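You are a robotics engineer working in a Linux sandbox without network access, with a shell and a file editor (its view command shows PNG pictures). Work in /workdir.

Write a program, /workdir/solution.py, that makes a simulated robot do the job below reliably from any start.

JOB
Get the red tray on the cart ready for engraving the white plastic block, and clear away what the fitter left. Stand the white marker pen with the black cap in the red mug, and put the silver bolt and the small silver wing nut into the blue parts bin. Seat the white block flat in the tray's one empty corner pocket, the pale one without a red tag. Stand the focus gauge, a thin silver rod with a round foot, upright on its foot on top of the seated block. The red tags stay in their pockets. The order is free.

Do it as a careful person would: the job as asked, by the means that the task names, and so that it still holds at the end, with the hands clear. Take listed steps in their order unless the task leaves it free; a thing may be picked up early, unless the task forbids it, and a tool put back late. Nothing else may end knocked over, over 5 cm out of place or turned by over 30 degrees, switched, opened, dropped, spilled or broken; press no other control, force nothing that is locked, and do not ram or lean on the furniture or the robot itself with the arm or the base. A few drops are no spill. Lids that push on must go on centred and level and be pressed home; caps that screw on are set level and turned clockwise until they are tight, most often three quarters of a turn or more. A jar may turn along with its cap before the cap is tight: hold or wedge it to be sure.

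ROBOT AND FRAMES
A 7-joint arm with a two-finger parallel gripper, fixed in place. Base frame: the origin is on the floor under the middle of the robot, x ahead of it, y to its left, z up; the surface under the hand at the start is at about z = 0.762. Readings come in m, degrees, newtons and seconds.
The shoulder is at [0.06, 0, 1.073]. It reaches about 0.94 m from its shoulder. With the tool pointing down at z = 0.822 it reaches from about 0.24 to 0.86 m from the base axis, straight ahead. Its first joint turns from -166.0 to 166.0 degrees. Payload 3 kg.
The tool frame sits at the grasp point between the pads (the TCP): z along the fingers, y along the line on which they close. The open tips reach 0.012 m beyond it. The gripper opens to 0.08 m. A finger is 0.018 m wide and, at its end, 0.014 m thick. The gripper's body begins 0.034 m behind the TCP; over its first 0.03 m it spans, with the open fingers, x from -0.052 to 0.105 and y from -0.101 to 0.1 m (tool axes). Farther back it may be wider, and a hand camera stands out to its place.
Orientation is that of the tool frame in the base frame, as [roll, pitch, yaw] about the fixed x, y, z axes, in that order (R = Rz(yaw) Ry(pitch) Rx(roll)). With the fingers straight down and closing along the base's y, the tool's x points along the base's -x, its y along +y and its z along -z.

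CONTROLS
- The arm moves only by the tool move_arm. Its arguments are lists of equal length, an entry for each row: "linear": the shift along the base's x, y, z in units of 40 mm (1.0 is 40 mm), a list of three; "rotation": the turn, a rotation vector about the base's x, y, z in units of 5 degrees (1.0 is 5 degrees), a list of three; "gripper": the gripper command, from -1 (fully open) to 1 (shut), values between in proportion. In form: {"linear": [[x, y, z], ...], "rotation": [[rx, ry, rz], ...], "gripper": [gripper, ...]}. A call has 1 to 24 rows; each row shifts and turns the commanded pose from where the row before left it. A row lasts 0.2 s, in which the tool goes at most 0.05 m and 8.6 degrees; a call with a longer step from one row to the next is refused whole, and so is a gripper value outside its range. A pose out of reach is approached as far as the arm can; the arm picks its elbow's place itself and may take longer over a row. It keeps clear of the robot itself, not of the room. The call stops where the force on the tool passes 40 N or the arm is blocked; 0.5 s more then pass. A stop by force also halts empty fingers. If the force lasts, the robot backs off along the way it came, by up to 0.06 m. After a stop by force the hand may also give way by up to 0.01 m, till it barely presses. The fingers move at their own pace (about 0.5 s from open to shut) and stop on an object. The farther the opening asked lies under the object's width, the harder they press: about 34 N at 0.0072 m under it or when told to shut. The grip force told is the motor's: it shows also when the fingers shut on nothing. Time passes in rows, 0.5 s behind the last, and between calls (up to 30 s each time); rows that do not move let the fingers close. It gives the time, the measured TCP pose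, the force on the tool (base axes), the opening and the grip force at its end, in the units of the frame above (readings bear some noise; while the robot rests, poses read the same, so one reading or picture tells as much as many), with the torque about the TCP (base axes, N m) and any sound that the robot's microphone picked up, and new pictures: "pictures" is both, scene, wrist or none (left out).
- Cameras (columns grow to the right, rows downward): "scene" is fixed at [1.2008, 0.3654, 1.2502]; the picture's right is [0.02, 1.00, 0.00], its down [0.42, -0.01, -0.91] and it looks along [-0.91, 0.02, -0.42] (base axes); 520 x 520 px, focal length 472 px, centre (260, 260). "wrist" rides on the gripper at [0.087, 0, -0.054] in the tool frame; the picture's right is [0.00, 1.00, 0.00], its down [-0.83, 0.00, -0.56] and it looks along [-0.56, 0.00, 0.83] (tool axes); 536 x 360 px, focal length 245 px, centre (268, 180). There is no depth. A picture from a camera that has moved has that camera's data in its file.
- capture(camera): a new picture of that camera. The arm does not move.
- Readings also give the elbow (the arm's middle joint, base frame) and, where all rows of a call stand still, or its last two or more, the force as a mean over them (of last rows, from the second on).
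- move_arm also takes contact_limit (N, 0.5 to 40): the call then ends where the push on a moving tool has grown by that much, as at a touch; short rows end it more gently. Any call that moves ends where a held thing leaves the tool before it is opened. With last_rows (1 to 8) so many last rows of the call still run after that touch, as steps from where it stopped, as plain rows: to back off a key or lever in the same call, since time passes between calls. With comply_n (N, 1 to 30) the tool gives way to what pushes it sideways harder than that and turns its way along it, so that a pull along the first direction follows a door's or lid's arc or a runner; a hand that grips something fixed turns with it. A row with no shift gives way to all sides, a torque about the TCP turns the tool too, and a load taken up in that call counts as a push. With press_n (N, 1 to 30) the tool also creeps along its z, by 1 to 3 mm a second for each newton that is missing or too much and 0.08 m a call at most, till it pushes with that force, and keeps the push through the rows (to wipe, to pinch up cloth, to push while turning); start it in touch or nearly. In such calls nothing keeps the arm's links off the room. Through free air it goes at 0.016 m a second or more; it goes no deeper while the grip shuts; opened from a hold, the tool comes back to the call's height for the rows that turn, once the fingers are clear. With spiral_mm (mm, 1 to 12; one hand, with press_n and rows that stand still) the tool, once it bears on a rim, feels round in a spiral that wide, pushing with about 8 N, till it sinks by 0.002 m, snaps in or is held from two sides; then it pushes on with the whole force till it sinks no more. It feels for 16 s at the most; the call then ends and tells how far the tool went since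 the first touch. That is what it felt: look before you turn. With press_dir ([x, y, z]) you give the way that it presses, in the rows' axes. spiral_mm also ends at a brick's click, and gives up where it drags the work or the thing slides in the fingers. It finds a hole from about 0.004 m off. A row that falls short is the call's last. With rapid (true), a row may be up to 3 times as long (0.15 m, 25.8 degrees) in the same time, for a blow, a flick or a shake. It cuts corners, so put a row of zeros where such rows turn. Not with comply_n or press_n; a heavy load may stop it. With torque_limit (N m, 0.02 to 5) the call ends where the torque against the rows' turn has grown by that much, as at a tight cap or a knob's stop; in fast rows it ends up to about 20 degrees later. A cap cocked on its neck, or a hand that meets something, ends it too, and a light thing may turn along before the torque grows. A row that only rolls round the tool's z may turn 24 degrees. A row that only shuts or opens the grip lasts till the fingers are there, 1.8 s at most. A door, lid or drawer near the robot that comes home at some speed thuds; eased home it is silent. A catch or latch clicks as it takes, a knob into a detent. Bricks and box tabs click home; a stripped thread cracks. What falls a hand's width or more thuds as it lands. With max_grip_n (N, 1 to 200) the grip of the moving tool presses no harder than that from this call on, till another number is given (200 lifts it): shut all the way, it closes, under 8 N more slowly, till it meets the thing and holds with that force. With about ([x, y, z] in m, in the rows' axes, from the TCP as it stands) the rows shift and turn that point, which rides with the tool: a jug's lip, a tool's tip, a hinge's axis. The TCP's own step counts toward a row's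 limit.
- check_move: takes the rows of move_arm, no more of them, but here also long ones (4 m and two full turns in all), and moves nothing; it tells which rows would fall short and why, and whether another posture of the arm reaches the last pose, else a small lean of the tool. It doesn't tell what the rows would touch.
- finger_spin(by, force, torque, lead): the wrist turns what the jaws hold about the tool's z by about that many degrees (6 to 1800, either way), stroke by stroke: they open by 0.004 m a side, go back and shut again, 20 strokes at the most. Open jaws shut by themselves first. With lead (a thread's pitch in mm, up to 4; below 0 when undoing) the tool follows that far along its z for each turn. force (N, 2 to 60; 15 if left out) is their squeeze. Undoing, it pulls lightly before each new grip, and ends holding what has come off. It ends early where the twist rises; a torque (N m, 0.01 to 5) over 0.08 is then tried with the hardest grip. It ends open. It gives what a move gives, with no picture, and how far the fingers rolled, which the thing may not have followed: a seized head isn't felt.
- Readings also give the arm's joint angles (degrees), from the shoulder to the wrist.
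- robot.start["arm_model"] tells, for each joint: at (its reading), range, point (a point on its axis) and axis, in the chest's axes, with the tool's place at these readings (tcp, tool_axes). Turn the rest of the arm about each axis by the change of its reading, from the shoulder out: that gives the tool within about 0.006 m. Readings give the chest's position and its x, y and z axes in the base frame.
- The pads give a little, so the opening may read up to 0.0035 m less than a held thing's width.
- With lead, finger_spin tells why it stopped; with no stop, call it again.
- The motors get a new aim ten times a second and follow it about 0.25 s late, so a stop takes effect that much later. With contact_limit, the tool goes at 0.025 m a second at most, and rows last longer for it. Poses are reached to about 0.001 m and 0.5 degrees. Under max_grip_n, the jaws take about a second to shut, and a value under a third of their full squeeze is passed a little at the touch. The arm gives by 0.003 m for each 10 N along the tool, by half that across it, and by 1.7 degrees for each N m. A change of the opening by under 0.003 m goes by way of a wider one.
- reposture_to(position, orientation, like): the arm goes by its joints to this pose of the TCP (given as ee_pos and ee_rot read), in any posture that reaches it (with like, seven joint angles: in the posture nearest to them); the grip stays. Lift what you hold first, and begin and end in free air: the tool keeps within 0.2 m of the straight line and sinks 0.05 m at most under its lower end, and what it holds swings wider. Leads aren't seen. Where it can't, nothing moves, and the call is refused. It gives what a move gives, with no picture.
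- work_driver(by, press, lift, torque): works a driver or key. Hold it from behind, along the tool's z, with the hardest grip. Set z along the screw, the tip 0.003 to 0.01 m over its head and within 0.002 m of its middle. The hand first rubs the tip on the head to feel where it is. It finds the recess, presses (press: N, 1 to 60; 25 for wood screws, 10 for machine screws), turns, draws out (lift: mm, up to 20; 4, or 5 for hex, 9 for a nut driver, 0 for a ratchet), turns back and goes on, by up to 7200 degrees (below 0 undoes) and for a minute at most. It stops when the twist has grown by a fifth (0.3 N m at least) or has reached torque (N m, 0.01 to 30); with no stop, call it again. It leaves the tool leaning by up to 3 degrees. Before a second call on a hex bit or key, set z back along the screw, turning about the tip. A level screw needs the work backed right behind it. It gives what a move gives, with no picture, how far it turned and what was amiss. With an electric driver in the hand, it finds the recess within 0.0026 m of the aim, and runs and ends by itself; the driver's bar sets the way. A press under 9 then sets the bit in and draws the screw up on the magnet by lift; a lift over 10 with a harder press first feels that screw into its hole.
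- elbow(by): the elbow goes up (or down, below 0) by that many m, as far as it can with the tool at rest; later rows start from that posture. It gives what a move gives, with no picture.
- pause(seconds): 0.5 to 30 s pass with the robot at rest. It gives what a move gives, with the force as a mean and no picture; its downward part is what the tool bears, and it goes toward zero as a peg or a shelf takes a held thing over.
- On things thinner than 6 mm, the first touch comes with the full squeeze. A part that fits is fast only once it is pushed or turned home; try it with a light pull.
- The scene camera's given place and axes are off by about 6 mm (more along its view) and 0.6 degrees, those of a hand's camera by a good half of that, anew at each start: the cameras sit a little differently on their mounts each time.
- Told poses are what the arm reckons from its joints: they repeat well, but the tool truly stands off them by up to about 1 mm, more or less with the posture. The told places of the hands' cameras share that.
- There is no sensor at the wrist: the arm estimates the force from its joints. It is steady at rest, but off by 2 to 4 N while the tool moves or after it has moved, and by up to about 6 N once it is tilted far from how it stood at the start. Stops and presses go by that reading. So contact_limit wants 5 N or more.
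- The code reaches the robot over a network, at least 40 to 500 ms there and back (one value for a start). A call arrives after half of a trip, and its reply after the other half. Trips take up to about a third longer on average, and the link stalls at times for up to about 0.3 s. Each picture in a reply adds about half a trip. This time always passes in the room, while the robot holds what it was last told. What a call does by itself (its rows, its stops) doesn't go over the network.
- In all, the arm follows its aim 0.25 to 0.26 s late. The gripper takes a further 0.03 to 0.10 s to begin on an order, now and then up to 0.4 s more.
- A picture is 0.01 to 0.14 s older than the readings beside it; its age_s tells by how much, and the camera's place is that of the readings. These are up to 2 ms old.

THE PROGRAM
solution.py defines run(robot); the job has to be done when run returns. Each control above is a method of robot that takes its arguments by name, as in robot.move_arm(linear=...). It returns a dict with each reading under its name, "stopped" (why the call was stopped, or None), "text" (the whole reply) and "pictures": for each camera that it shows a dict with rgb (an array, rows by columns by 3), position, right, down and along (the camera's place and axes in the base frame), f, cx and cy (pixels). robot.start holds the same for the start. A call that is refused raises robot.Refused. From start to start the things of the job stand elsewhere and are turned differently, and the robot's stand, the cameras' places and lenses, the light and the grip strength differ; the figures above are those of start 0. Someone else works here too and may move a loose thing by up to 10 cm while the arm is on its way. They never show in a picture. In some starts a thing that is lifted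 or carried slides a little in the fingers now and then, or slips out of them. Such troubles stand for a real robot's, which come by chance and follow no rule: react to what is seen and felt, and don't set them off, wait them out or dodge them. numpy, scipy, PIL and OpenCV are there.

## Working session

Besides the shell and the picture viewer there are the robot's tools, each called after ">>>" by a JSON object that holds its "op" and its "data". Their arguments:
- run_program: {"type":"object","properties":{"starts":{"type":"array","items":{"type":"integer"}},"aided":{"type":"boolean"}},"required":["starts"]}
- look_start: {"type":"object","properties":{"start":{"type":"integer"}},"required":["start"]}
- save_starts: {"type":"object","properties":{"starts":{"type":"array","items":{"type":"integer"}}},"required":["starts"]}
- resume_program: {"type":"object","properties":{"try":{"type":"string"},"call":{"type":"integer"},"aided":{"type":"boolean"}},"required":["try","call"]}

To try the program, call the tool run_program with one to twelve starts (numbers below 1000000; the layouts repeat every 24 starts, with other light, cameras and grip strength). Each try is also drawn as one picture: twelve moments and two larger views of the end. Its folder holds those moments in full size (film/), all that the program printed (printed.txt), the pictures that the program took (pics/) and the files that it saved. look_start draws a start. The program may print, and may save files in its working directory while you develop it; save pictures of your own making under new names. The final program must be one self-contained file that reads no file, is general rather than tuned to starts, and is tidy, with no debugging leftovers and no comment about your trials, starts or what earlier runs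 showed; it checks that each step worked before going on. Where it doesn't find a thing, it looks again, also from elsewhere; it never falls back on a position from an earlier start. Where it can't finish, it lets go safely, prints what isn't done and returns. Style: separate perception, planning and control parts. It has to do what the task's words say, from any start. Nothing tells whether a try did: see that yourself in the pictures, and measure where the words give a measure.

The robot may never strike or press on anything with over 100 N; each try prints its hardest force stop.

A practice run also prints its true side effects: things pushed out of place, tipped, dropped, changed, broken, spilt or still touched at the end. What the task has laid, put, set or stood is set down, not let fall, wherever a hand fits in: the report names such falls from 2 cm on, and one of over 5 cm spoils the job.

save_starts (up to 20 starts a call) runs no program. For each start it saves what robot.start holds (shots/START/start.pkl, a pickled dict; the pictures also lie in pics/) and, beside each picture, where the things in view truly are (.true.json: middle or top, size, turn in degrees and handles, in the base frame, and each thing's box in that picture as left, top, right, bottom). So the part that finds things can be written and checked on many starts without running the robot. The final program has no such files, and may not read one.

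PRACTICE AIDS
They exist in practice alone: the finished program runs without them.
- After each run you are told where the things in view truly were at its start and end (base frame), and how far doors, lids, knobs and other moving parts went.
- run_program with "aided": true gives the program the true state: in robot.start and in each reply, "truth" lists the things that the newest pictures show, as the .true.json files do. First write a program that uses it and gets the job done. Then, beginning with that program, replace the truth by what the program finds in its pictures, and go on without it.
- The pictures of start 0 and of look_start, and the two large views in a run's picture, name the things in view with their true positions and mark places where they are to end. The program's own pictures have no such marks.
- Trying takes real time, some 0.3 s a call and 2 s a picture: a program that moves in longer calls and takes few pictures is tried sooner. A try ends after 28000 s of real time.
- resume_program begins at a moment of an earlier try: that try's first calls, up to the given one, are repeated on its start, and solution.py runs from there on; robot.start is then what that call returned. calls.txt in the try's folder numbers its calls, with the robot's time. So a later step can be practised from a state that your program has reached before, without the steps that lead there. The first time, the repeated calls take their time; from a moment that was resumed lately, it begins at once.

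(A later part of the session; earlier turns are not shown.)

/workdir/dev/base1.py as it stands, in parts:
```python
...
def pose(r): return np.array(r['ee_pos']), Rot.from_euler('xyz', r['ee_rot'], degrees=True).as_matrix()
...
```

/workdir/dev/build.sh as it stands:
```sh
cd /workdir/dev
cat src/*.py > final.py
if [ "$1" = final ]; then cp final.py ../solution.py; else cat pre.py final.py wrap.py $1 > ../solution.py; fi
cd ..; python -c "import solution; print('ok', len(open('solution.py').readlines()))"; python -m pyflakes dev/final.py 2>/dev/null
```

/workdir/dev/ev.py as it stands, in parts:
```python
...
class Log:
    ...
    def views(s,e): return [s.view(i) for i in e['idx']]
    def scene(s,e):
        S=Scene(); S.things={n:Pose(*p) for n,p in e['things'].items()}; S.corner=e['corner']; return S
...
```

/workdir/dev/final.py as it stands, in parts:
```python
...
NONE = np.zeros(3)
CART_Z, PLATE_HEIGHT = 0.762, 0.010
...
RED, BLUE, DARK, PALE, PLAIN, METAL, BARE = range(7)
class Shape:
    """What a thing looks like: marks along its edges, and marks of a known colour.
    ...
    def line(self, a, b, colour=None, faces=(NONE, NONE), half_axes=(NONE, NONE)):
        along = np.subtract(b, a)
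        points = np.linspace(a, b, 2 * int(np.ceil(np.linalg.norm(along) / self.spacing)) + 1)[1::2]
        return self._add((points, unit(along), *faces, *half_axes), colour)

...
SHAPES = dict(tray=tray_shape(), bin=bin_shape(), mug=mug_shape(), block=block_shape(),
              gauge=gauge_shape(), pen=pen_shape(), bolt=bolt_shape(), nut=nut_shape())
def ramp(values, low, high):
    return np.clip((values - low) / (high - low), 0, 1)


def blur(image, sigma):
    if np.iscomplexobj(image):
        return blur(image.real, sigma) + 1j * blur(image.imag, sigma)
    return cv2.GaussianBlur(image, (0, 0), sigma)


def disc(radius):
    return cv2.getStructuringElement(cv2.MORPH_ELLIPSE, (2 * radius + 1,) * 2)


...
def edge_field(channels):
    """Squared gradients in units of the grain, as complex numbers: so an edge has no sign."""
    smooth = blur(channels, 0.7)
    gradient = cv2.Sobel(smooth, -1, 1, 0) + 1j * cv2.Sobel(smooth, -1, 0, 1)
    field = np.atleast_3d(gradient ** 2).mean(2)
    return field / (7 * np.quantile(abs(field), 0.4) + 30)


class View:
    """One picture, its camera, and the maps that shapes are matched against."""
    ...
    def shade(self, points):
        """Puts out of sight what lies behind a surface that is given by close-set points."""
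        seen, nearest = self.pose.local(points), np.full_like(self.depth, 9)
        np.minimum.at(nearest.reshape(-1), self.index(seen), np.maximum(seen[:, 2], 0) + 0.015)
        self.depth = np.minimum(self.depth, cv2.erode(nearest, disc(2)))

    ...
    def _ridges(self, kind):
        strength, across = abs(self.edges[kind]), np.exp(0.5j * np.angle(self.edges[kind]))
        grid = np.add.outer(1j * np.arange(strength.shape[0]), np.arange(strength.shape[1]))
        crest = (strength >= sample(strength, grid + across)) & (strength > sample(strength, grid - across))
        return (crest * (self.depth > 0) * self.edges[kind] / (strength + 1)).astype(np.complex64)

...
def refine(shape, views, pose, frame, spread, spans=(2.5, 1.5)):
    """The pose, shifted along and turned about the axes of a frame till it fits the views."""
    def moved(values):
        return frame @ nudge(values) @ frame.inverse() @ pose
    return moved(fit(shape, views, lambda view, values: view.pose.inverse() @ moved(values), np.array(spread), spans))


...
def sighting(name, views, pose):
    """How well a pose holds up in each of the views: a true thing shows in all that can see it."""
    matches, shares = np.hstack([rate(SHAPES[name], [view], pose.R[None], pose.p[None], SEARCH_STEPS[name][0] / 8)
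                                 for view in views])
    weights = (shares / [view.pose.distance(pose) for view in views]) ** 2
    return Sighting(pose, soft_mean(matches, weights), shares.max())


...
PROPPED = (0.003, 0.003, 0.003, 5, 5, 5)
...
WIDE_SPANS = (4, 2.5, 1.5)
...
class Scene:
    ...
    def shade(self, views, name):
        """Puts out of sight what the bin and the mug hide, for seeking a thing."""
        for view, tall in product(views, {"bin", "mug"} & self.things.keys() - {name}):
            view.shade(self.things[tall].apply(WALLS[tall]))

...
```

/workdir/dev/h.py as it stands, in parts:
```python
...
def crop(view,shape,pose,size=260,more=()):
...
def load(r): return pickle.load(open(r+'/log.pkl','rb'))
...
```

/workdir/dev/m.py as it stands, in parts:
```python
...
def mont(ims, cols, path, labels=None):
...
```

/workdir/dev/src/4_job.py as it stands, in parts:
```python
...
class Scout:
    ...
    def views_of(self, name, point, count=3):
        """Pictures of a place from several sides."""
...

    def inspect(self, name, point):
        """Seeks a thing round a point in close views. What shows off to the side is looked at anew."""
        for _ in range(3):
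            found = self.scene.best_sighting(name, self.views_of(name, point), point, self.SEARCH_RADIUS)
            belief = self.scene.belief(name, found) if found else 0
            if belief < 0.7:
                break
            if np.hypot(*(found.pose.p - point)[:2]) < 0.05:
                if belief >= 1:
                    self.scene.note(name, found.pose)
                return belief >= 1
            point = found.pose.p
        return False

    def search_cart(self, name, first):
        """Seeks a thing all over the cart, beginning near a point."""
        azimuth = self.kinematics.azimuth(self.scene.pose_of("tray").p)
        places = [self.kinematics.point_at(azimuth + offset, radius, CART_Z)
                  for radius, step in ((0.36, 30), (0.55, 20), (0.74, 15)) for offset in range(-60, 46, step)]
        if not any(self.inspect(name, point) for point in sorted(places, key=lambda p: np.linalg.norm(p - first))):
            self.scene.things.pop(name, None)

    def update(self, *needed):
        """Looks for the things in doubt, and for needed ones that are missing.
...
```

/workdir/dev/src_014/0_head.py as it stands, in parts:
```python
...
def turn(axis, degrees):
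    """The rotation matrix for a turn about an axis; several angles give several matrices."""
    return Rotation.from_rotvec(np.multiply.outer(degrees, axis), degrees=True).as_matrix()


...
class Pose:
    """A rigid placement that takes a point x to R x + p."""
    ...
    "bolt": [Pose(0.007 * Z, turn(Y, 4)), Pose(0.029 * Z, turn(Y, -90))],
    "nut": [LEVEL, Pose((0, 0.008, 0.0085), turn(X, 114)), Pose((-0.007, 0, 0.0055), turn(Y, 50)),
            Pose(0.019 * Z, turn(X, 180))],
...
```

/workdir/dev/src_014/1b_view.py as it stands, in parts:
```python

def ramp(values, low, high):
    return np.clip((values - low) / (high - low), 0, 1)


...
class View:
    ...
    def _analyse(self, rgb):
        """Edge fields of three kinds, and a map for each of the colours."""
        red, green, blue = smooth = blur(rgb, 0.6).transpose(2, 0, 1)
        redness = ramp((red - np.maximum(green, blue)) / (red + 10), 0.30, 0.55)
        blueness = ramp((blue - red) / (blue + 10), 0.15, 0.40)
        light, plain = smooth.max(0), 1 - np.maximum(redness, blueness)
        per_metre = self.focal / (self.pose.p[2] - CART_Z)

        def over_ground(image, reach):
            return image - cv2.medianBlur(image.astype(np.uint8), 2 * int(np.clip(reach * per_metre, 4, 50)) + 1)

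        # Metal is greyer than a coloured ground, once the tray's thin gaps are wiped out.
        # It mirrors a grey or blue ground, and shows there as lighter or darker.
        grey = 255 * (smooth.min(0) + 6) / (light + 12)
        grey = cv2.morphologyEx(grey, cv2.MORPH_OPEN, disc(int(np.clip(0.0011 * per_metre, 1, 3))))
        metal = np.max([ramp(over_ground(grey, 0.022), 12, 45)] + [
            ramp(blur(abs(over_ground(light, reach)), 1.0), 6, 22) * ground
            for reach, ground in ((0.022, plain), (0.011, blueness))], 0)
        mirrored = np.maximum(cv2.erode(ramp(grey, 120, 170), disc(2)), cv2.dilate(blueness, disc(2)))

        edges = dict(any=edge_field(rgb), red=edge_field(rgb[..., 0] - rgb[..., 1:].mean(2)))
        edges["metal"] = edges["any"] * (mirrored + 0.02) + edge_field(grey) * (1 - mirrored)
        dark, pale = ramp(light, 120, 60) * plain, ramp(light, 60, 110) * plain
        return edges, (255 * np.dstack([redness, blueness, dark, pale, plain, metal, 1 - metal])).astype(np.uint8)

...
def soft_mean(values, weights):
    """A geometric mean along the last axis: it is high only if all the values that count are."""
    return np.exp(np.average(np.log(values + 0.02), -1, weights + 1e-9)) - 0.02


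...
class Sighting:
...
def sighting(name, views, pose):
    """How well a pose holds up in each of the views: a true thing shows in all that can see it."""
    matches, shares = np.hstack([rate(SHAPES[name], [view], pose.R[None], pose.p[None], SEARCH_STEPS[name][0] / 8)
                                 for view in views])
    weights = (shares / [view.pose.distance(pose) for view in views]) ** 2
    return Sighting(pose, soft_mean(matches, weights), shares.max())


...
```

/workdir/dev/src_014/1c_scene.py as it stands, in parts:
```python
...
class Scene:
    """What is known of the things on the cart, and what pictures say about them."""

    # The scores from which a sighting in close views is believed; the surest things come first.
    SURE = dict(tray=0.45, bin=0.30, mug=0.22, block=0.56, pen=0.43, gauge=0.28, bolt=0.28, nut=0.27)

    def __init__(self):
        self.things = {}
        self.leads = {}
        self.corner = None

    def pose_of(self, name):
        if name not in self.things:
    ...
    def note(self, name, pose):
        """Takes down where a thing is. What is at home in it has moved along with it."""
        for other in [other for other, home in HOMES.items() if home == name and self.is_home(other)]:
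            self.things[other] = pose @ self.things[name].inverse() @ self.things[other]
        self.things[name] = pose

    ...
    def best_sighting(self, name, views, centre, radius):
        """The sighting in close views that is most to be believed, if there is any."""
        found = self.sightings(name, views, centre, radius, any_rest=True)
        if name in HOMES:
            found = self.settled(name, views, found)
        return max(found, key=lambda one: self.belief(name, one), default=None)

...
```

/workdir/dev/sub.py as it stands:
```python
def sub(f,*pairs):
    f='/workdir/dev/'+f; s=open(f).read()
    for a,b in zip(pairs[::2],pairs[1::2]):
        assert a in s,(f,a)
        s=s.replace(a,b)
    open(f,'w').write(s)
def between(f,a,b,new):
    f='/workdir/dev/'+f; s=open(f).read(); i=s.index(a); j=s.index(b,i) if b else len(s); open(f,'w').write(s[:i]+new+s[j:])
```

```bash
cd /workdir/dev; export OMP_NUM_THREADS=1 OPENBLAS_NUM_THREADS=1; python - <<'EOF'
from sub import *
sub('src/0_head.py','Pose((0, 0.008, 0.0085), turn(X, 114))','Pose((0, 0.008, 0.010), turn(X, 111))')
EOF
cat > showc.py <<'EOF'
from fitshape import *
n,tag,t=sys.argv[1],sys.argv[2],sys.argv[3]=='T'
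R=sorted([x for x in pickle.load(open(f'/tmp/bench_{tag}.pkl','rb')) if x[0]==n and x[1]==t and x[5]],key=lambda x:x[4]*(1 if t else -1))
R=[x for x in R if x[3] in sys.argv[4].split(',')] if len(sys.argv)>4 else R[:8]
ims=[];lab=[]
for x in R:
    L=Log(x[6]); e=L.events[x[7]]; P=Pose(*x[5]); V=L.views(e); L.scene(e).shade(V,n)
    for v in V:
        rgb=v.rgb; s=sighting(n,[v],P)
        v.rgb=np.clip(rgb*1.5,0,255).astype('u1'); a=crop(v,SHAPES[n],P,130)
        r=abs(v._ridges('metal')); v.rgb=np.dstack([v.colours[...,METAL]*.7,r*255,(v.depth<.3)*120]).astype('u1'); b=crop(v,Shape(1).line(*SHAPES[n].edges[:2,0]) if 0 else SHAPES[n],P,130)
        ims.append(np.hstack([a,b])); lab.append(f'{x[3]} {x[4]:.2f} v{s.match:.2f}')
mont(ims,6,'a.png',lab)
EOF
python showc.py nut base T 14s29:25,11s11:36,14s27:25,14s28:25,12s37:25,14s46:138,14s46:56,12s46:30,14s46:50,14s27:7,12s42:7,11s11:38
```

```text
(no output)
```

View /workdir/dev/a.png

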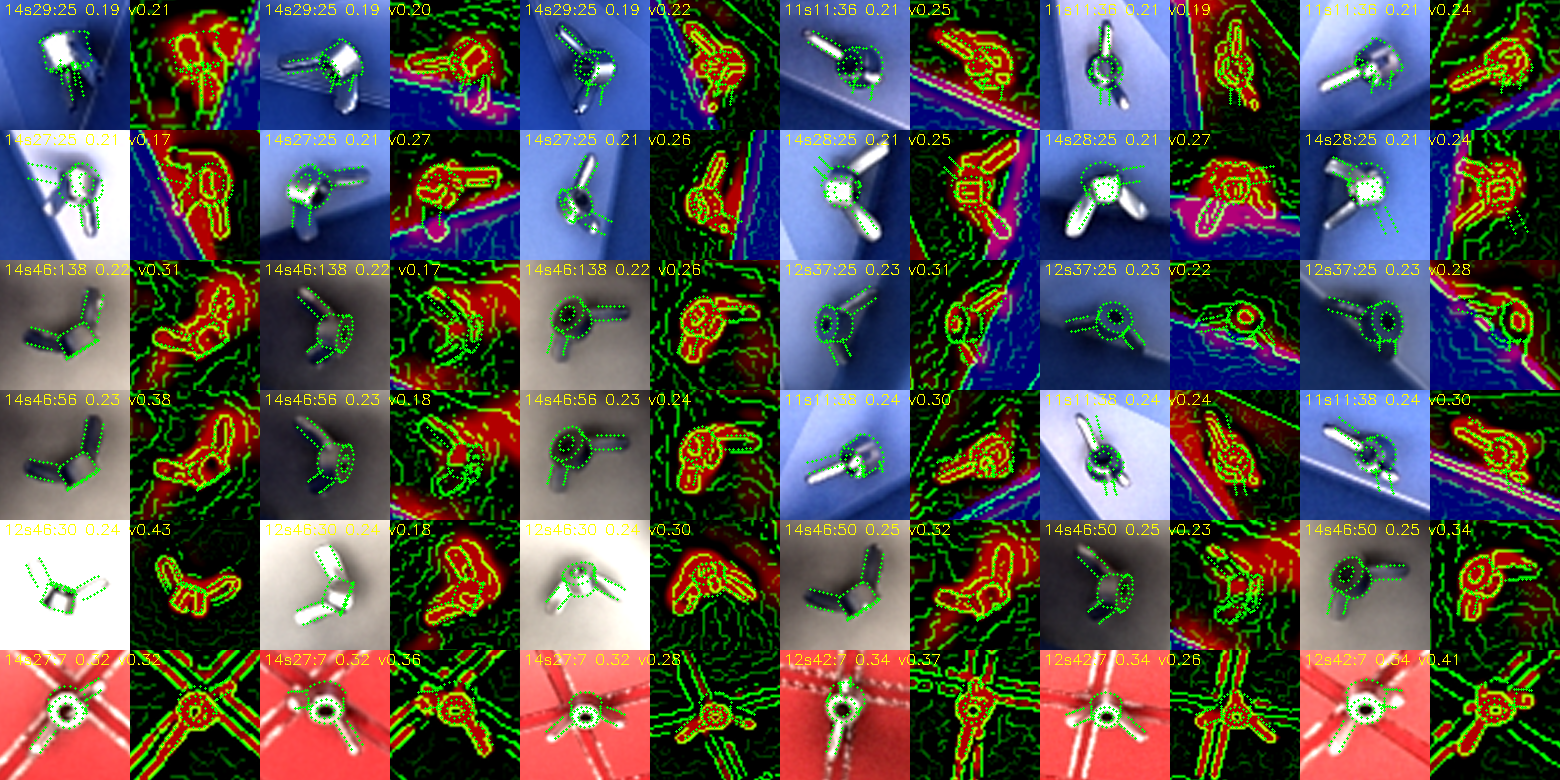

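```bash
cd /workdir/dev; export OMP_NUM_THREADS=1 OPENBLAS_NUM_THREADS=1; cat > t.py <<'EOF'
from fitshape import *
K=dict(sq=0,r=.022,lo=6,hi=22,col=0,esq=0,gain=7,fl=30,bl=1.0)
def _analyse(self, rgb):
    red, green, blue = smooth = blur(rgb, 0.6).transpose(2, 0, 1)
    redness = ramp((red - np.maximum(green, blue)) / (red + 10), 0.30, 0.55)
    blueness = ramp((blue - red) / (blue + 10), 0.15, 0.40)
    light, plain = smooth.max(0), 1 - np.maximum(redness, blueness)
    per_metre = self.focal / (self.pose.p[2] - CART_Z)
    def ground(image, reach): return cv2.medianBlur(image.astype(np.uint8), 2 * int(np.clip(reach * per_metre, 4, 50)) + 1)
    def over_ground(image, reach): return image - ground(image,reach)
    grey = 255 * (smooth.min(0) + 6) / (light + 12)
    grey = cv2.morphologyEx(grey, cv2.MORPH_OPEN, disc(int(np.clip(0.0011 * per_metre, 1, 3))))
    f=(lambda a:16*np.sqrt(a)) if K['sq']==1 else (lambda a:100*np.log(a/25+1)) if K['sq']==2 else (lambda a:a)
    if K['col']:
        c=np.ascontiguousarray(f(smooth.transpose(1,2,0))); diff=lambda reach: abs(over_ground(c,reach)).max(2)
    else: diff=lambda reach: abs(over_ground(f(light),reach))
    pl=ground(plain*255,K['r'])/255 if K['col']==2 else plain
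    metal = np.max([ramp(over_ground(grey, 0.022), 12, 45)] + [ramp(blur(diff(reach), K['bl']), K['lo'], K['hi']) * g for reach, g in ((K['r'], pl), (0.011, blueness))], 0)
    mirrored = np.maximum(cv2.erode(ramp(grey, 120, 170), disc(2)), cv2.dilate(blueness, disc(2)))
    edges = dict(any=edge_field(rgb), red=edge_field(rgb[..., 0] - rgb[..., 1:].mean(2)))
    edges["metal"] = (edge_field(16*np.sqrt(rgb)) if K['esq'] else edges["any"]) * (mirrored + 0.02) + edge_field(grey) * (1 - mirrored)
    dark, pale = ramp(light, 120, 60) * plain, ramp(light, 60, 110) * plain
    return edges, (255 * np.dstack([redness, blueness, dark, pale, plain, metal, 1 - metal])).astype(np.uint8)
View._analyse=_analyse
n='nut'
R=[x for x in pickle.load(open('/tmp/bench_base.pkl','rb')) if x[0]==n and x[5]]
R=[x for x in R if x[1] and x[2]=='cart']+[x for x in R if x[1] and x[2]=='bin'][::2]+[x for x in R if x[1] and x[2]=='tray'][:3]+sorted([x for x in R if not x[1] and x[2]!='tray'],key=lambda x:-x[4])[:8]
D=[]
for r in sorted({x[6] for x in R}):
    L=Log(r); keep={}
    for x in R:
        if x[6]==r:
            e=L.events[x[7]]; M=copy(L); M.pics={i:L.pics[i] for i in e['idx']}; M.events=None; P=Pose(*x[5])
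            if x[1] and P.R[2,2]<.99:
                V=M.views(e); P=refine(SHAPES[n],V,P,Pose(P.p),PROPPED,WIDE_SPANS)
            D.append((x,M,e,P))
def run(**k):
    old=dict(K); K.update(k); out={}
    for x,M,e,P in D:
        V=M.views(e); M.scene(e).shade(V,n); out.setdefault((x[1],x[2] if x[1] else ''),[]).append(sighting(n,V,P).score)
    K.update(old); return f'{k} '+' | '.join(f"{w or 'F'} m{np.mean(s):.3f} "+' '.join('%.2f'%a for a in sorted(s,reverse=not t)[:4]) for (t,w),s in sorted(out.items()))
from multiprocessing import Pool
def r2(k): return run(**k)
with Pool(2) as p:
  for l in p.map(r2,[{},dict(sq=1,lo=4,hi=14),dict(sq=1,lo=4,hi=14,r=.011),dict(sq=1,lo=4,hi=14,col=1),dict(sq=1,lo=4,hi=14,col=2),dict(sq=1,lo=4,hi=14,col=2,r=.011),dict(sq=1,lo=3,hi=10,col=2,r=.011),dict(sq=1,lo=4,hi=14,col=2,r=.011,esq=1),dict(sq=1,lo=4,hi=14,col=2,r=.015,esq=1),dict(sq=1,lo=3,hi=10,col=2,r=.008,esq=1)],1): print(l)
EOF
time python t.py
```

```text
{} F m0.224 0.29 0.24 0.24 0.22 | bin m0.326 0.22 0.23 0.24 0.27 | cart m0.365 0.23 0.26 0.29 0.30 | tray m0.380 0.37 0.38 0.40
{'sq': 1, 'lo': 4, 'hi': 14} F m0.220 0.29 0.24 0.23 0.22 | bin m0.317 0.21 0.22 0.23 0.29 | cart m0.365 0.25 0.27 0.28 0.29 | tray m0.380 0.37 0.38 0.40
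{'sq': 1, 'lo': 4, 'hi': 14, 'r': 0.011} F m0.209 0.28 0.26 0.23 0.21 | bin m0.319 0.21 0.22 0.24 0.29 | cart m0.397 0.28 0.31 0.32 0.33 | tray m0.382 0.37 0.38 0.40
{'sq': 1, 'lo': 4, 'hi': 14, 'col': 1} F m0.205 0.23 0.22 0.21 0.21 | bin m0.300 0.15 0.20 0.23 0.28 | cart m0.363 0.25 0.26 0.26 0.30 | tray m0.376 0.36 0.37 0.39
{'sq': 1, 'lo': 4, 'hi': 14, 'col': 2} F m0.199 0.23 0.22 0.21 0.21 | bin m0.301 0.15 0.21 0.23 0.28 | cart m0.368 0.27 0.27 0.27 0.30 | tray m0.373 0.36 0.37 0.38
{'sq': 1, 'lo': 4, 'hi': 14, 'col': 2, 'r': 0.011} F m0.206 0.26 0.25 0.23 0.21 | bin m0.303 0.15 0.21 0.24 0.28 | cart m0.413 0.32 0.34 0.36 0.37 | tray m0.376 0.37 0.37 0.39
{'sq': 1, 'lo': 3, 'hi': 10, 'col': 2, 'r': 0.011} F m0.199 0.24 0.24 0.22 0.20 | bin m0.273 0.13 0.20 0.22 0.24 | cart m0.396 0.31 0.32 0.33 0.34 | tray m0.374 0.36 0.37 0.38
{'sq': 1, 'lo': 4, 'hi': 14, 'col': 2, 'r': 0.011, 'esq': 1} F m0.199 0.25 0.25 0.24 0.22 | bin m0.314 0.16 0.22 0.25 0.28 | cart m0.419 0.32 0.34 0.37 0.38 | tray m0.365 0.35 0.36 0.38
{'sq': 1, 'lo': 4, 'hi': 14, 'col': 2, 'r': 0.015, 'esq': 1} F m0.193 0.24 0.23 0.21 0.21 | bin m0.313 0.16 0.22 0.25 0.28 | cart m0.404 0.31 0.32 0.33 0.35 | tray m0.363 0.35 0.36 0.37
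{'sq': 1, 'lo': 3, 'hi': 10, 'col': 2, 'r': 0.008, 'esq': 1} F m0.192 0.25 0.23 0.22 0.21 | bin m0.284 0.13 0.20 0.24 0.24 | cart m0.420 0.32 0.35 0.37 0.38 | tray m0.365 0.35 0.37 0.38
real	1m5.057s
user	1m58.390s
sys	0m1.136s
```

```bash
cd /workdir/dev; export OMP_NUM_THREADS=1 OPENBLAS_NUM_THREADS=1; python bench.py base bolt,gauge,nut
```

```text
bolt TRUE  tray 18 med 0.40 | 0.33@14s25:6 0.33@11s17:6 0.35@11s20:6 0.36@14s26:6 0.37@14s28:6 0.37@14s27:6 0.37@11s21:6
bolt TRUE  cart 2 med 0.34 | 0.30@12s43:15 0.38@14s46:14
bolt TRUE  bin 18 med 0.31 | 0.25@12s46:16 0.27@14s26:16 0.27@14s25:16 0.28@12s37:16 0.28@14s46:23 0.28@11s17:22 0.29@11s21:16
bolt false tray 12 med 0.16 | 0.21@14s27:69 0.19@12s46:72 0.19@12s42:36 0.17@11s11:15 0.17@10s0:27 0.17@12s43:69 0.16@14s27:60
bolt false cart 59 med 0.16 | 0.29@12s46:63 0.24@11s11:9 0.24@14s26:45 0.24@10s0:24 0.22@11s20:72 0.22@10s9:63 0.21@10s9:66
bolt false bin 2 med 0.13 | 0.13@12s46:30 0.13@14s46:54
gauge TRUE  cart 42 med 0.48 | 0.26@10s9:65 0.28@14s46:107 0.30@10s9:64 0.31@14s46:108 0.34@14s46:113 0.34@12s46:63 0.35@11s11:9
gauge TRUE  home 17 med 0.36 | 0.29@12s46:72 0.30@14s46:122 0.30@14s46:172 0.32@11s21:64 0.33@14s25:61 0.33@12s37:76 0.35@10s9:79
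gauge false tray 24 med 0.19 | 0.24@14s25:6 0.23@10s9:6 0.22@14s26:6 0.22@14s27:6 0.22@11s21:6 0.21@11s20:6 0.21@12s46:6
gauge false cart 49 med 0.15 | 0.24@12s43:15 0.21@10s0:18 0.20@12s42:27 0.20@10s0:24 0.20@12s37:27 0.19@14s26:45 0.18@14s25:3
gauge false bin 5 med 0.21 | 0.22@11s11:24 0.21@12s43:24 0.21@11s17:21 0.20@11s11:36 0.14@14s46:54
nut TRUE  tray 18 med 0.38 | 0.32@14s27:7 0.34@12s42:7 0.35@14s29:7 0.36@13s42:7 0.36@14s26:7 0.37@12s37:7 0.37@11s21:7
nut TRUE  cart 14 med 0.32 | 0.21@14s46:138 0.22@14s46:56 0.23@12s46:30 0.28@14s46:53 0.29@14s46:50 0.30@12s46:23 0.32@14s46:163
nut TRUE  bin 17 med 0.29 | 0.19@14s29:25 0.20@14s27:25 0.21@11s11:36 0.21@14s28:25 0.23@12s37:25 0.24@11s11:38 0.24@12s42:25
nut false tray 26 med 0.17 | 0.21@14s28:6 0.20@12s46:6 0.20@13s46:6 0.20@11s20:6 0.20@10s9:6 0.20@12s43:6 0.19@12s42:6
nut false cart 52 med 0.14 | 0.29@11s11:9 0.22@12s37:27 0.21@14s26:45 0.21@11s11:24 0.18@12s46:63 0.17@14s26:3 0.17@10s9:36
nut false bin 4 med 0.16 | 0.23@12s42:27 0.18@12s43:24 0.15@14s46:54 0.15@11s17:21
245s
```

```bash
cd /workdir/dev; export OMP_NUM_THREADS=1 OPENBLAS_NUM_THREADS=1; python - <<'EOF'
from sub import *
between('src/1b_view.py','        # Metal is greyer than a coloured ground','        mirrored = ','''        # Metal is greyer than a coloured ground, once the tray's thin gaps are wiped out.
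        # It mirrors a grey or blue ground, and shows there by its contrast, in light and in shadow.
        grey = 255 * (smooth.min(0) + 6) / (light + 12)
        grey = cv2.morphologyEx(grey, cv2.MORPH_OPEN, disc(int(np.clip(0.0011 * per_metre, 1, 3))))
        tones = 16 * np.sqrt(cv2.merge(smooth))
        contrast = blur(abs(tones - ground(tones, RR)).max(2), 1.0) / (1 + BB * blueness)
        metal = np.maximum(ramp(grey - ground(grey, 0.022), 12, 45),
                           ramp(contrast, 4, 14) * (1 - ground(255 * redness, RR) / 255))
''')
sub('src/1b_view.py','''        def over_ground(image, reach):
            return image - cv2.medianBlur(''','''        def ground(image, reach):
            return cv2.medianBlur(''','edges["metal"] = edges["any"] * (mirrored','edges["metal"] = (edge_field(16*np.sqrt(rgb)) if ESQ else edges["any"]) * (mirrored','def ramp(values','RR,BB,ESQ=.013,.5,0\ndef ramp(values')
EOF
python bench.py v1 bolt,gauge,nut; python bench.py v2 bolt,gauge,nut 'ESQ=1;BB=.9'
```

```text
bolt TRUE  tray 18 med 0.39 | 0.33@11s17:6 0.34@11s21:6 0.34@14s25:6 0.34@11s20:6 0.37@14s28:6 0.37@14s27:6 0.38@14s46:6
bolt TRUE  cart 2 med 0.35 | 0.32@12s43:15 0.37@14s46:14
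bolt TRUE  bin 18 med 0.32 | 0.25@12s46:16 0.27@14s25:16 0.28@12s37:16 0.28@14s46:23 0.29@14s26:16 0.29@10s9:16 0.29@11s21:16
bolt false tray 16 med 0.20 | 0.26@10s9:54 0.25@14s27:48 0.24@14s46:57 0.24@10s9:66 0.22@11s20:81 0.22@14s27:69 0.22@12s42:36
bolt false cart 54 med 0.15 | 0.31@12s46:63 0.27@14s26:45 0.25@10s0:24 0.23@11s20:72 0.22@10s9:63 0.22@11s11:9 0.21@11s20:63
bolt false bin 2 med 0.16 | 0.16@10s9:3 0.16@14s46:54
gauge TRUE  cart 42 med 0.51 | 0.28@10s9:65 0.30@14s46:107 0.32@10s9:64 0.32@14s46:108 0.35@12s46:63 0.36@11s11:9 0.38@14s46:113
gauge TRUE  home 17 med 0.38 | 0.28@12s46:72 0.30@10s0:87 0.30@14s25:61 0.31@14s46:122 0.32@14s46:172 0.32@11s21:64 0.33@12s42:81
gauge false tray 28 med 0.20 | 0.25@10s9:63 0.24@10s9:54 0.24@14s25:6 0.22@14s27:6 0.22@14s26:6 0.22@11s21:6 0.22@10s9:6
gauge false cart 43 med 0.15 | 0.27@12s43:15 0.22@10s0:24 0.22@14s26:45 0.21@12s37:27 0.18@11s11:12 0.18@14s25:3 0.17@14s46:57
gauge false bin 7 med 0.21 | 0.23@11s11:24 0.22@11s17:21 0.22@12s43:24 0.21@11s11:36 0.16@12s42:27 0.16@10s9:3 0.15@14s46:54
nut TRUE  tray 18 med 0.37 | 0.32@14s27:7 0.34@12s42:7 0.35@14s29:7 0.36@11s11:15 0.36@13s42:7 0.36@14s26:7 0.37@12s37:7
nut TRUE  cart 14 med 0.36 | 0.28@12s46:30 0.31@14s46:138 0.31@14s46:56 0.34@14s46:53 0.34@12s46:23 0.34@12s46:37 0.36@14s46:163
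nut TRUE  bin 17 med 0.30 | 0.17@14s29:25 0.21@14s28:25 0.21@14s27:25 0.21@11s11:36 0.22@12s42:25 0.24@11s11:34 0.25@12s37:25
nut false tray 28 med 0.17 | 0.21@14s28:6 0.21@12s46:6 0.20@13s46:6 0.20@11s20:6 0.20@14s46:6 0.20@12s43:6 0.19@10s9:6
nut false cart 49 med 0.14 | 0.24@11s11:9 0.22@14s26:45 0.22@12s37:27 0.18@12s46:63 0.18@14s26:3 0.17@11s21:39 0.17@10s0:24
nut false bin 5 med 0.18 | 0.22@12s42:27 0.19@10s9:3 0.18@12s43:24 0.15@11s17:21 0.15@14s46:54
249s
bolt TRUE  tray 18 med 0.39 | 0.33@14s25:6 0.33@11s21:6 0.33@11s17:6 0.34@11s20:6 0.36@14s28:6 0.36@14s27:6 0.38@14s46:6
bolt TRUE  cart 2 med 0.35 | 0.32@12s43:15 0.38@14s46:14
bolt TRUE  bin 18 med 0.36 | 0.30@12s46:16 0.31@14s25:16 0.32@12s37:16 0.34@11s17:22 0.34@14s46:23 0.34@10s9:16 0.35@10s0:110
bolt false tray 16 med 0.20 | 0.25@14s27:48 0.25@14s46:57 0.24@10s9:66 0.21@14s27:69 0.21@12s42:36 0.21@11s20:81 0.20@10s9:42
bolt false cart 52 med 0.15 | 0.28@12s46:63 0.26@14s26:45 0.26@10s0:24 0.22@11s20:72 0.21@10s9:63 0.20@10s9:3 0.20@10s0:30
bolt false bin 4 med 0.17 | 0.22@11s11:9 0.20@12s42:27 0.15@14s46:54 0.13@12s46:30
gauge TRUE  cart 42 med 0.51 | 0.27@10s9:65 0.30@14s46:107 0.32@10s9:64 0.33@12s46:63 0.33@14s46:108 0.37@11s11:9 0.39@14s46:113
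gauge TRUE  home 17 med 0.38 | 0.29@12s46:72 0.30@10s0:87 0.31@14s46:122 0.31@14s25:61 0.32@11s21:64 0.32@14s46:172 0.33@12s42:81
gauge false tray 27 med 0.20 | 0.25@10s9:63 0.24@10s9:54 0.23@14s25:6 0.22@14s26:6 0.22@14s27:6 0.21@10s9:6 0.21@12s46:6
gauge false cart 44 med 0.13 | 0.27@12s43:15 0.21@10s0:24 0.21@14s26:45 0.20@12s37:27 0.18@14s27:48 0.17@10s0:18 0.17@14s25:3
gauge false bin 7 med 0.22 | 0.25@11s11:24 0.23@11s17:21 0.22@11s11:36 0.22@12s43:24 0.20@12s42:27 0.17@10s9:3 0.16@14s46:54
nut TRUE  tray 18 med 0.37 | 0.32@14s27:7 0.33@12s42:7 0.35@14s29:7 0.35@14s25:7 0.35@13s46:7 0.36@10s0:7 0.36@12s37:7
nut TRUE  cart 14 med 0.37 | 0.27@12s46:30 0.30@14s46:138 0.32@14s46:56 0.35@12s46:23 0.35@14s46:53 0.35@12s46:37 0.36@12s46:24
nut TRUE  bin 17 med 0.32 | 0.20@14s29:25 0.21@14s27:25 0.23@14s28:25 0.25@12s37:25 0.25@11s11:36 0.25@11s11:34 0.25@12s42:25
nut false tray 29 med 0.17 | 0.21@12s46:6 0.20@14s28:6 0.20@12s43:6 0.20@11s20:6 0.20@14s46:6 0.19@10s9:6 0.19@13s46:6
nut false cart 47 med 0.14 | 0.25@11s11:9 0.23@12s37:27 0.23@14s26:45 0.18@12s46:63 0.18@14s26:3 0.17@10s9:36 0.17@12s37:3
nut false bin 6 med 0.18 | 0.22@10s9:3 0.22@12s42:27 0.18@12s43:24 0.17@11s11:24 0.16@14s46:54 0.16@11s17:21
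253s
```

```bash
cd /workdir/dev; export OMP_NUM_THREADS=1 OPENBLAS_NUM_THREADS=1; sed -i 's/^RR,BB,ESQ=.*/RR,BB,ESQ=.013,.9,1/' src/1b_view.py; python showc.py bolt v2 F 12s46:63,14s26:45,10s0:24,14s27:48; cp a.png b.png; python showc.py gauge v2 F 12s43:15,10s9:63; cp a.png c.png;  python showc.py nut v2 F 11s11:9,12s37:27; python - <<'EOF'
import cv2,numpy as np
cv2.imwrite('a.png',np.vstack([cv2.imread(f) for f in('b.png','c.png','a.png')]))
EOF
```

```text
(no output)
```

View /workdir/dev/a.png

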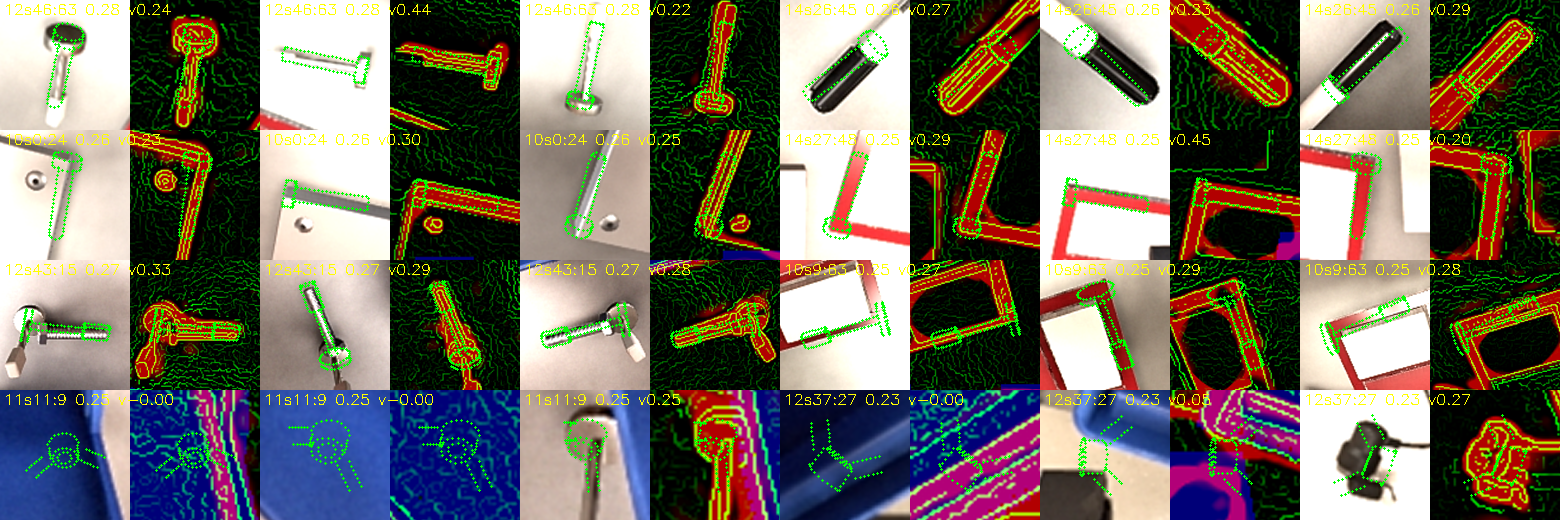

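```bash
cd /workdir/dev; export OMP_NUM_THREADS=1 OPENBLAS_NUM_THREADS=1; python - <<'EOF'
from sub import *
between('src/1b_view.py','        tones = 16 * np.sqrt(cv2','        mirrored = ','''        tones = 16 * np.sqrt(rgb)
        contrast = blur(abs(blur(tones, 0.6) - ground(tones, 0.013)).max(2), 1.0) / (1 + 0.9 * blueness)
        contrast *= 1 - np.maximum(redness, ground(255 * redness, 0.013) / 255)
        metal = np.maximum(ramp(grey - ground(grey, 0.022), 12, 45), ramp(contrast, 4, 14))
''')
sub('src/1b_view.py','RR,BB,ESQ=.013,.9,1\n','','(edge_field(16*np.sqrt(rgb)) if ESQ else edges["any"])','edge_field(tones)',
'return Sighting(pose, soft_mean(matches, weights), shares.max())','return Sighting(pose, soft_mean(matches, weights), np.sort(shares)[-2:].mean())')
EOF
python bench.py v3 bolt,gauge,nut
```

```text
bolt TRUE  tray 18 med 0.40 | 0.33@14s25:6 0.34@11s17:6 0.35@11s20:6 0.37@14s27:6 0.37@14s28:6 0.38@11s21:6 0.39@14s26:6
bolt TRUE  cart 2 med 0.35 | 0.32@12s43:15 0.38@14s46:14
bolt TRUE  bin 18 med 0.35 | 0.30@12s46:16 0.31@14s25:16 0.32@12s37:16 0.34@14s46:23 0.34@10s9:16 0.34@14s26:16 0.35@11s17:22
bolt false tray 13 med 0.17 | 0.21@10s9:66 0.20@12s46:72 0.20@14s27:69 0.19@12s42:36 0.17@10s0:27 0.17@11s20:81 0.17@14s27:60
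bolt false cart 56 med 0.15 | 0.30@12s46:63 0.26@14s26:45 0.26@10s0:24 0.22@11s20:72 0.21@10s9:63 0.20@10s0:30 0.19@11s20:63
bolt false bin 5 med 0.16 | 0.21@11s11:9 0.17@12s42:27 0.16@10s9:3 0.15@14s46:54 0.12@12s46:30
gauge TRUE  cart 42 med 0.51 | 0.25@11s11:9 0.27@10s9:65 0.30@14s46:107 0.31@10s9:64 0.34@12s46:63 0.34@14s46:108 0.39@14s46:113
gauge TRUE  home 17 med 0.40 | 0.32@12s46:72 0.33@11s21:64 0.34@14s46:122 0.34@14s46:172 0.37@12s37:76 0.37@10s0:87 0.38@14s25:61
gauge false tray 24 med 0.20 | 0.23@14s25:6 0.23@14s26:6 0.22@10s9:6 0.22@14s27:6 0.22@11s21:6 0.21@11s20:6 0.21@14s29:6
gauge false cart 47 med 0.13 | 0.27@12s43:15 0.21@10s0:24 0.20@14s26:45 0.17@14s25:3 0.17@11s11:12 0.16@10s0:18 0.16@14s27:3
gauge false bin 7 med 0.22 | 0.23@11s11:24 0.22@12s43:24 0.22@11s11:36 0.22@11s17:21 0.18@12s42:27 0.16@10s9:3 0.15@14s46:54
nut TRUE  tray 18 med 0.37 | 0.32@14s27:7 0.33@12s42:7 0.35@14s25:7 0.35@14s29:7 0.36@10s0:7 0.36@12s46:7 0.36@13s42:7
nut TRUE  cart 14 med 0.37 | 0.28@12s46:30 0.30@14s46:138 0.32@14s46:56 0.35@12s46:23 0.35@14s46:53 0.36@12s46:37 0.37@12s46:24
nut TRUE  bin 17 med 0.32 | 0.20@14s29:25 0.21@14s27:25 0.23@14s28:25 0.25@12s37:25 0.25@11s11:36 0.25@12s42:25 0.25@11s11:34
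nut false tray 27 med 0.17 | 0.21@14s28:6 0.21@12s46:6 0.21@11s20:6 0.21@12s43:6 0.20@14s46:6 0.20@13s46:6 0.19@10s9:6
nut false cart 49 med 0.14 | 0.22@14s26:45 0.19@12s46:63 0.18@14s26:3 0.17@10s9:36 0.17@12s37:27 0.17@12s37:3 0.16@11s11:9
nut false bin 6 med 0.18 | 0.20@10s9:3 0.20@12s42:27 0.18@12s43:24 0.17@11s11:24 0.16@14s46:54 0.16@11s17:21
261s
```

```bash
cd /workdir/dev; export OMP_NUM_THREADS=1 OPENBLAS_NUM_THREADS=1; python - <<'EOF'
from sub import *
between('src/4_job.py','    def inspect(self','    def search_cart','''    def inspect(self, name, point):
        """Seeks a thing round a point in close views. What shows unclearly or off to the side is looked at anew."""
        for least in (0.7, 0.85, 1.0):
            found = self.scene.best_sighting(name, self.views_of(name, point), point, self.SEARCH_RADIUS)
            belief = self.scene.belief(name, found) if found else 0
            if belief < least:
                break
            if belief >= 1 and np.hypot(*(found.pose.p - point)[:2]) < 0.05:
                self.scene.note(name, found.pose)
                return True
            point = found.pose.p
        return False

''')
sub('src/1c_scene.py','gauge=0.28, bolt=0.28, nut=0.27','gauge=0.26, bolt=0.28, nut=0.25')
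EOF
cat t_conf.py t_survey.py t_hand.py | head -90; python t_conf.py '01*' | tail -30
```

```text
from ev import *
from multiprocessing import Pool
def job(r):
    L=Log(r); out=[]; cache={}
    for i,e in enumerate(L.events):
        if e['kind']!='confirm': continue
        n=e['name']; S=L.scene(e)
        if e['idx'][0] not in cache: cache={e['idx'][0]:L.view(e['idx'][0])}
        v=cache[e['idx'][0]]; pose=S.things[n]
        here=sighting(n,[v],refine(SHAPES[n],[v],pose,Pose(pose.p),SLIDING)); hid=S.hidden(pose.p,unit(v.pose.p-pose.p)[None],n)[0]
        out.append((n,here.share,here.match,here.pose.distance(pose)*1000,hid,np.hypot(*(v.tool.p-pose.p)[:2]),v.pose.distance(pose),e['result'],f'{L.name[1:3]}s{L.name.split("start")[1]}:{i}',terr(n,pose,e)))
    return out
if __name__=='__main__':
    with Pool(2) as p: R=sum(p.map(job,logs(sys.argv[1]),1),[])
    for n in Scene.SURE:
        X=sorted([r for r in R if r[0]==n and r[1]>=.25 and r[4]<=.5],key=lambda r:r[2]); print(n,len(X),'of',sum(r[0]==n for r in R),'thr %.2f'%(.6*Scene.SURE[n]))
        for r in X[:5]+[r for r in X[5:] if r[3]>2.5]: print('   share %.2f match %.2f d %.1f hid %.1f away %.2f cam %.2f %s %s e%.0f'%r[1:])
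from ev import *
import resource
def rss(): return resource.getrusage(resource.RUSAGE_SELF).ru_maxrss//1024
for r in logs(sys.argv[1]):
    L=Log(r); e=[e for e in L.events if e['kind']=='tray'][0]
    print(L.name,'rss',rss(),end=' ')
    S=L.scene(e); V=L.views(e); print('views',rss(),end=' | ')
    tray=S.things['tray']; az=heading(tray.p-(0.06,0,0)); c=np.array([.06,0,CART_Z])+.45*turn(Z,az)[:,0]
    for n in list(S.SURE)[1:]:
        t=time.time(); F=S.sightings(n,V,*((tray.p,.24) if n in('pen','bolt','nut') else (c,.5)))[:3]
        print(n,'%.1fs'%(time.time()-t),rss(),[(round(f.score,2),round(terr(n,f.pose,e))) for f in F],end='\n    ')
    print()
from ev import *
import h
for a in sys.argv[2:]: exec(a,vars(h))
n=sys.argv[1]; C=[]
for r in RUNS:
    m,tray,floor=setup(r)
    for e in load(r):
        if e['load'] and e['tag'] in(['over '+n] if n=='pen' else ['over '+n,'near '+n]) and n in truths(e['truth']):
            v=View(e['picture'],m,covers(e)); v.tool=Pose(*e['tool'])
            C.append((r.split('start')[1],v,Pose(*e['load'][1:3])@Pose({'block':.0075,'pen':.009}.get(n,0)*Z),truths(e['truth'])[n]))
for r in logs():
    L=Log(r)
    for i,e in enumerate(L.events):
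        if e['kind']=='hand' and e['name']==n: C.append((f"{L.name[1:3]}s{L.name.split('start')[1]}:{i}",L.views(e)[0],Pose(*e['prior']),e['truth'][n]))
R=[];ims=[];lab=[]
for tag,v,prior,T in C:
    res=find_in_hand(n,v,v.tool,prior)
    def er(p):
        P=v.tool@p; return np.linalg.norm(P.apply(MID[n])-T['centre'])*1000, abs(np.degrees(np.arccos(np.clip(P.R[2,2],-1,1)))-T['tilt'])
    R.append((*er(prior),*er(res),sighting(n,[v],v.tool@res).score)); ims.append(crop(v,SHAPES[n],v.tool@res,300)); lab.append(tag+' %.0f/%.0f>%.0f/%.0f %.2f'%R[-1])
R=np.array(R); print(n,sys.argv[2:],len(R),'prior/res q50,90,100',np.quantile(R[:,:4],[.5,.9,1],axis=0).T.round(1).tolist(),'score',R[:,4].min().round(2))
o=np.argsort(-(R[:,2]+R[:,3]))[:6]; mont([ims[k] for k in o],6,f'w_{n}.png',[lab[k] for k in o])
   share 1.00 match 0.38 d 3.4 hid 0.0 away 0.06 cam 0.25 False 12s46:64 e5
   share 0.92 match 0.39 d 3.8 hid 0.0 away 0.33 cam 0.46 False 14s46:40 e2
   share 0.41 match 0.41 d 3.0 hid 0.0 away 0.19 cam 0.28 False 14s29:43 e2
   share 1.00 match 0.44 d 3.6 hid 0.0 away 0.25 cam 0.39 False 11s21:38 e0
   share 1.00 match 0.44 d 5.0 hid 0.0 away 0.45 cam 0.57 False 14s28:33 e1
   share 1.00 match 0.45 d 4.6 hid 0.0 away 0.52 cam 0.65 True 11s20:34 e1
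   share 0.65 match 0.45 d 2.9 hid 0.0 away 0.26 cam 0.38 False 10s9:46 e1
   share 0.88 match 0.47 d 6.8 hid 0.0 away 0.30 cam 0.44 False 14s46:33 e1
   share 1.00 match 0.49 d 5.4 hid 0.5 away 0.28 cam 0.42 False 12s46:18 e2
   share 0.43 match 0.49 d 2.7 hid 0.0 away 0.38 cam 0.49 False 10s9:23 e1
   share 0.76 match 0.53 d 5.8 hid 0.0 away 0.35 cam 0.49 True 11s21:17 e1
   share 0.42 match 0.53 d 3.3 hid 0.0 away 0.36 cam 0.47 False 10s9:13 e1
   share 0.93 match 0.53 d 2.7 hid 0.0 away 0.21 cam 0.36 False 14s29:36 e2
   share 1.00 match 0.58 d 2.5 hid 0.0 away 0.30 cam 0.44 False 10s9:33 e1
   share 0.90 match 0.59 d 2.7 hid 0.0 away 0.31 cam 0.44 False 12s42:59 e1
   share 1.00 match 0.59 d 3.2 hid 0.0 away 0.19 cam 0.35 False 14s27:33 e1
   share 0.48 match 0.59 d 3.0 hid 0.0 away 0.26 cam 0.37 False 10s9:29 e1
   share 0.74 match 0.61 d 2.7 hid 0.0 away 0.23 cam 0.37 False 12s42:52 e1
bolt 38 of 38 thr 0.17
   share 1.00 match 0.08 d 0.8 hid 0.0 away 0.01 cam 0.15 True 10s0:95 e429
   share 1.00 match 0.12 d 2.8 hid 0.0 away 0.01 cam 0.23 False 10s0:93 e429
   share 1.00 match 0.23 d 0.8 hid 0.0 away 0.00 cam 0.16 False 14s46:19 e1
   share 1.00 match 0.25 d 0.9 hid 0.0 away 0.00 cam 0.25 False 14s46:16 e1
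   share 1.00 match 0.27 d 0.4 hid 0.1 away 0.01 cam 0.16 False 12s43:20 e5
nut 46 of 46 thr 0.15
   share 1.00 match 0.02 d 1.0 hid 0.0 away 0.01 cam 0.14 True 12s46:35 e52
   share 1.00 match 0.21 d 1.0 hid 0.0 away 0.00 cam 0.15 False 12s37:21 e2
   share 1.00 match 0.26 d 1.3 hid 0.0 away 0.01 cam 0.25 False 14s46:166 e3
   share 1.00 match 0.26 d 1.5 hid 0.0 away 0.02 cam 0.15 False 14s46:36 e3
   share 1.00 match 0.27 d 1.3 hid 0.0 away 0.00 cam 0.15 False 12s46:21 e1
```

```bash
cd /workdir/dev; export OMP_NUM_THREADS=1 OPENBLAS_NUM_THREADS=1; (python t_survey.py '014*' | grep -o "gauge.*" | cut -c1-90) & python t_hand.py gauge; wait; python plan_test.py 0 > o0.txt & python plan_test.py 1 > o1.txt; wait; cat o0.txt o1.txt | grep -c "NONE\|NOTHOME"; cat o0.txt o1.txt | grep "k[1-9]\|NONE" | cut -c1-250; sh build.sh
```

```text
gauge 4.3s 332 [(np.float64(0.47), 1), (np.float64(0.46), 0), (np.float64(0.45), 0)]
gauge 4.0s 445 [(np.float64(0.38), 0), (np.float64(0.38), 1), (np.float64(0.38), 1)]
gauge 3.8s 445 [(np.float64(0.38), 1), (np.float64(0.37), 1), (np.float64(0.35), 2)]
gauge 3.6s 445 [(np.float64(0.43), 1), (np.float64(0.42), 2), (np.float64(0.35), 3)]
gauge 4.3s 445 [(np.float64(0.42), 2), (np.float64(0.36), 3), (np.float64(0.34), 2)]
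gauge 3.5s 541 [(np.float64(0.47), 2), (np.float64(0.47), 2), (np.float64(0.41), 2)]
0
ok 1783Traceback (most recent call last):
  File "/workdir/dev/t_hand.py", line 20, in <module>
    R.append((*er(prior),*er(res),sighting(n,[v],v.tool@res).score)); ims.append(crop(v,SHAPES[n],v.tool@res,300)); lab.append(tag+' %.0f/%.0f>%.0f/%.0f %.2f'%R[-1])
                                                                                 ~~~~^^^^^^^^^^^^^^^^^^^^^^^^^^^^
  File "/workdir/dev/h.py", line 22, in crop
    A=np.array([[k,0,size/2-k*c.real],[0,k,size/2-k*c.imag]]); im=cv2.warpAffine(view.rgb,A,(size,size),flags=cv2.INTER_CUBIC)
                                                                                 ^^^^^^^^
AttributeError: 'View' object has no attribute 'rgb'
```

```bash
cd /workdir/dev; export OMP_NUM_THREADS=1 OPENBLAS_NUM_THREADS=1; sed -i "s/v=View(e\['picture'\],m,covers(e)); /v=View(e['picture'],m,covers(e)); v.rgb=e['picture']['rgb']; /" t_hand.py; python t_hand.py gauge
```

```text
gauge [] 40 prior/res q50,90,100 [[0.8, 5.2, 9.7], [0.3, 2.6, 10.8], [1.2, 5.5, 8.6], [0.3, 3.0, 10.8]] score 0.14
```

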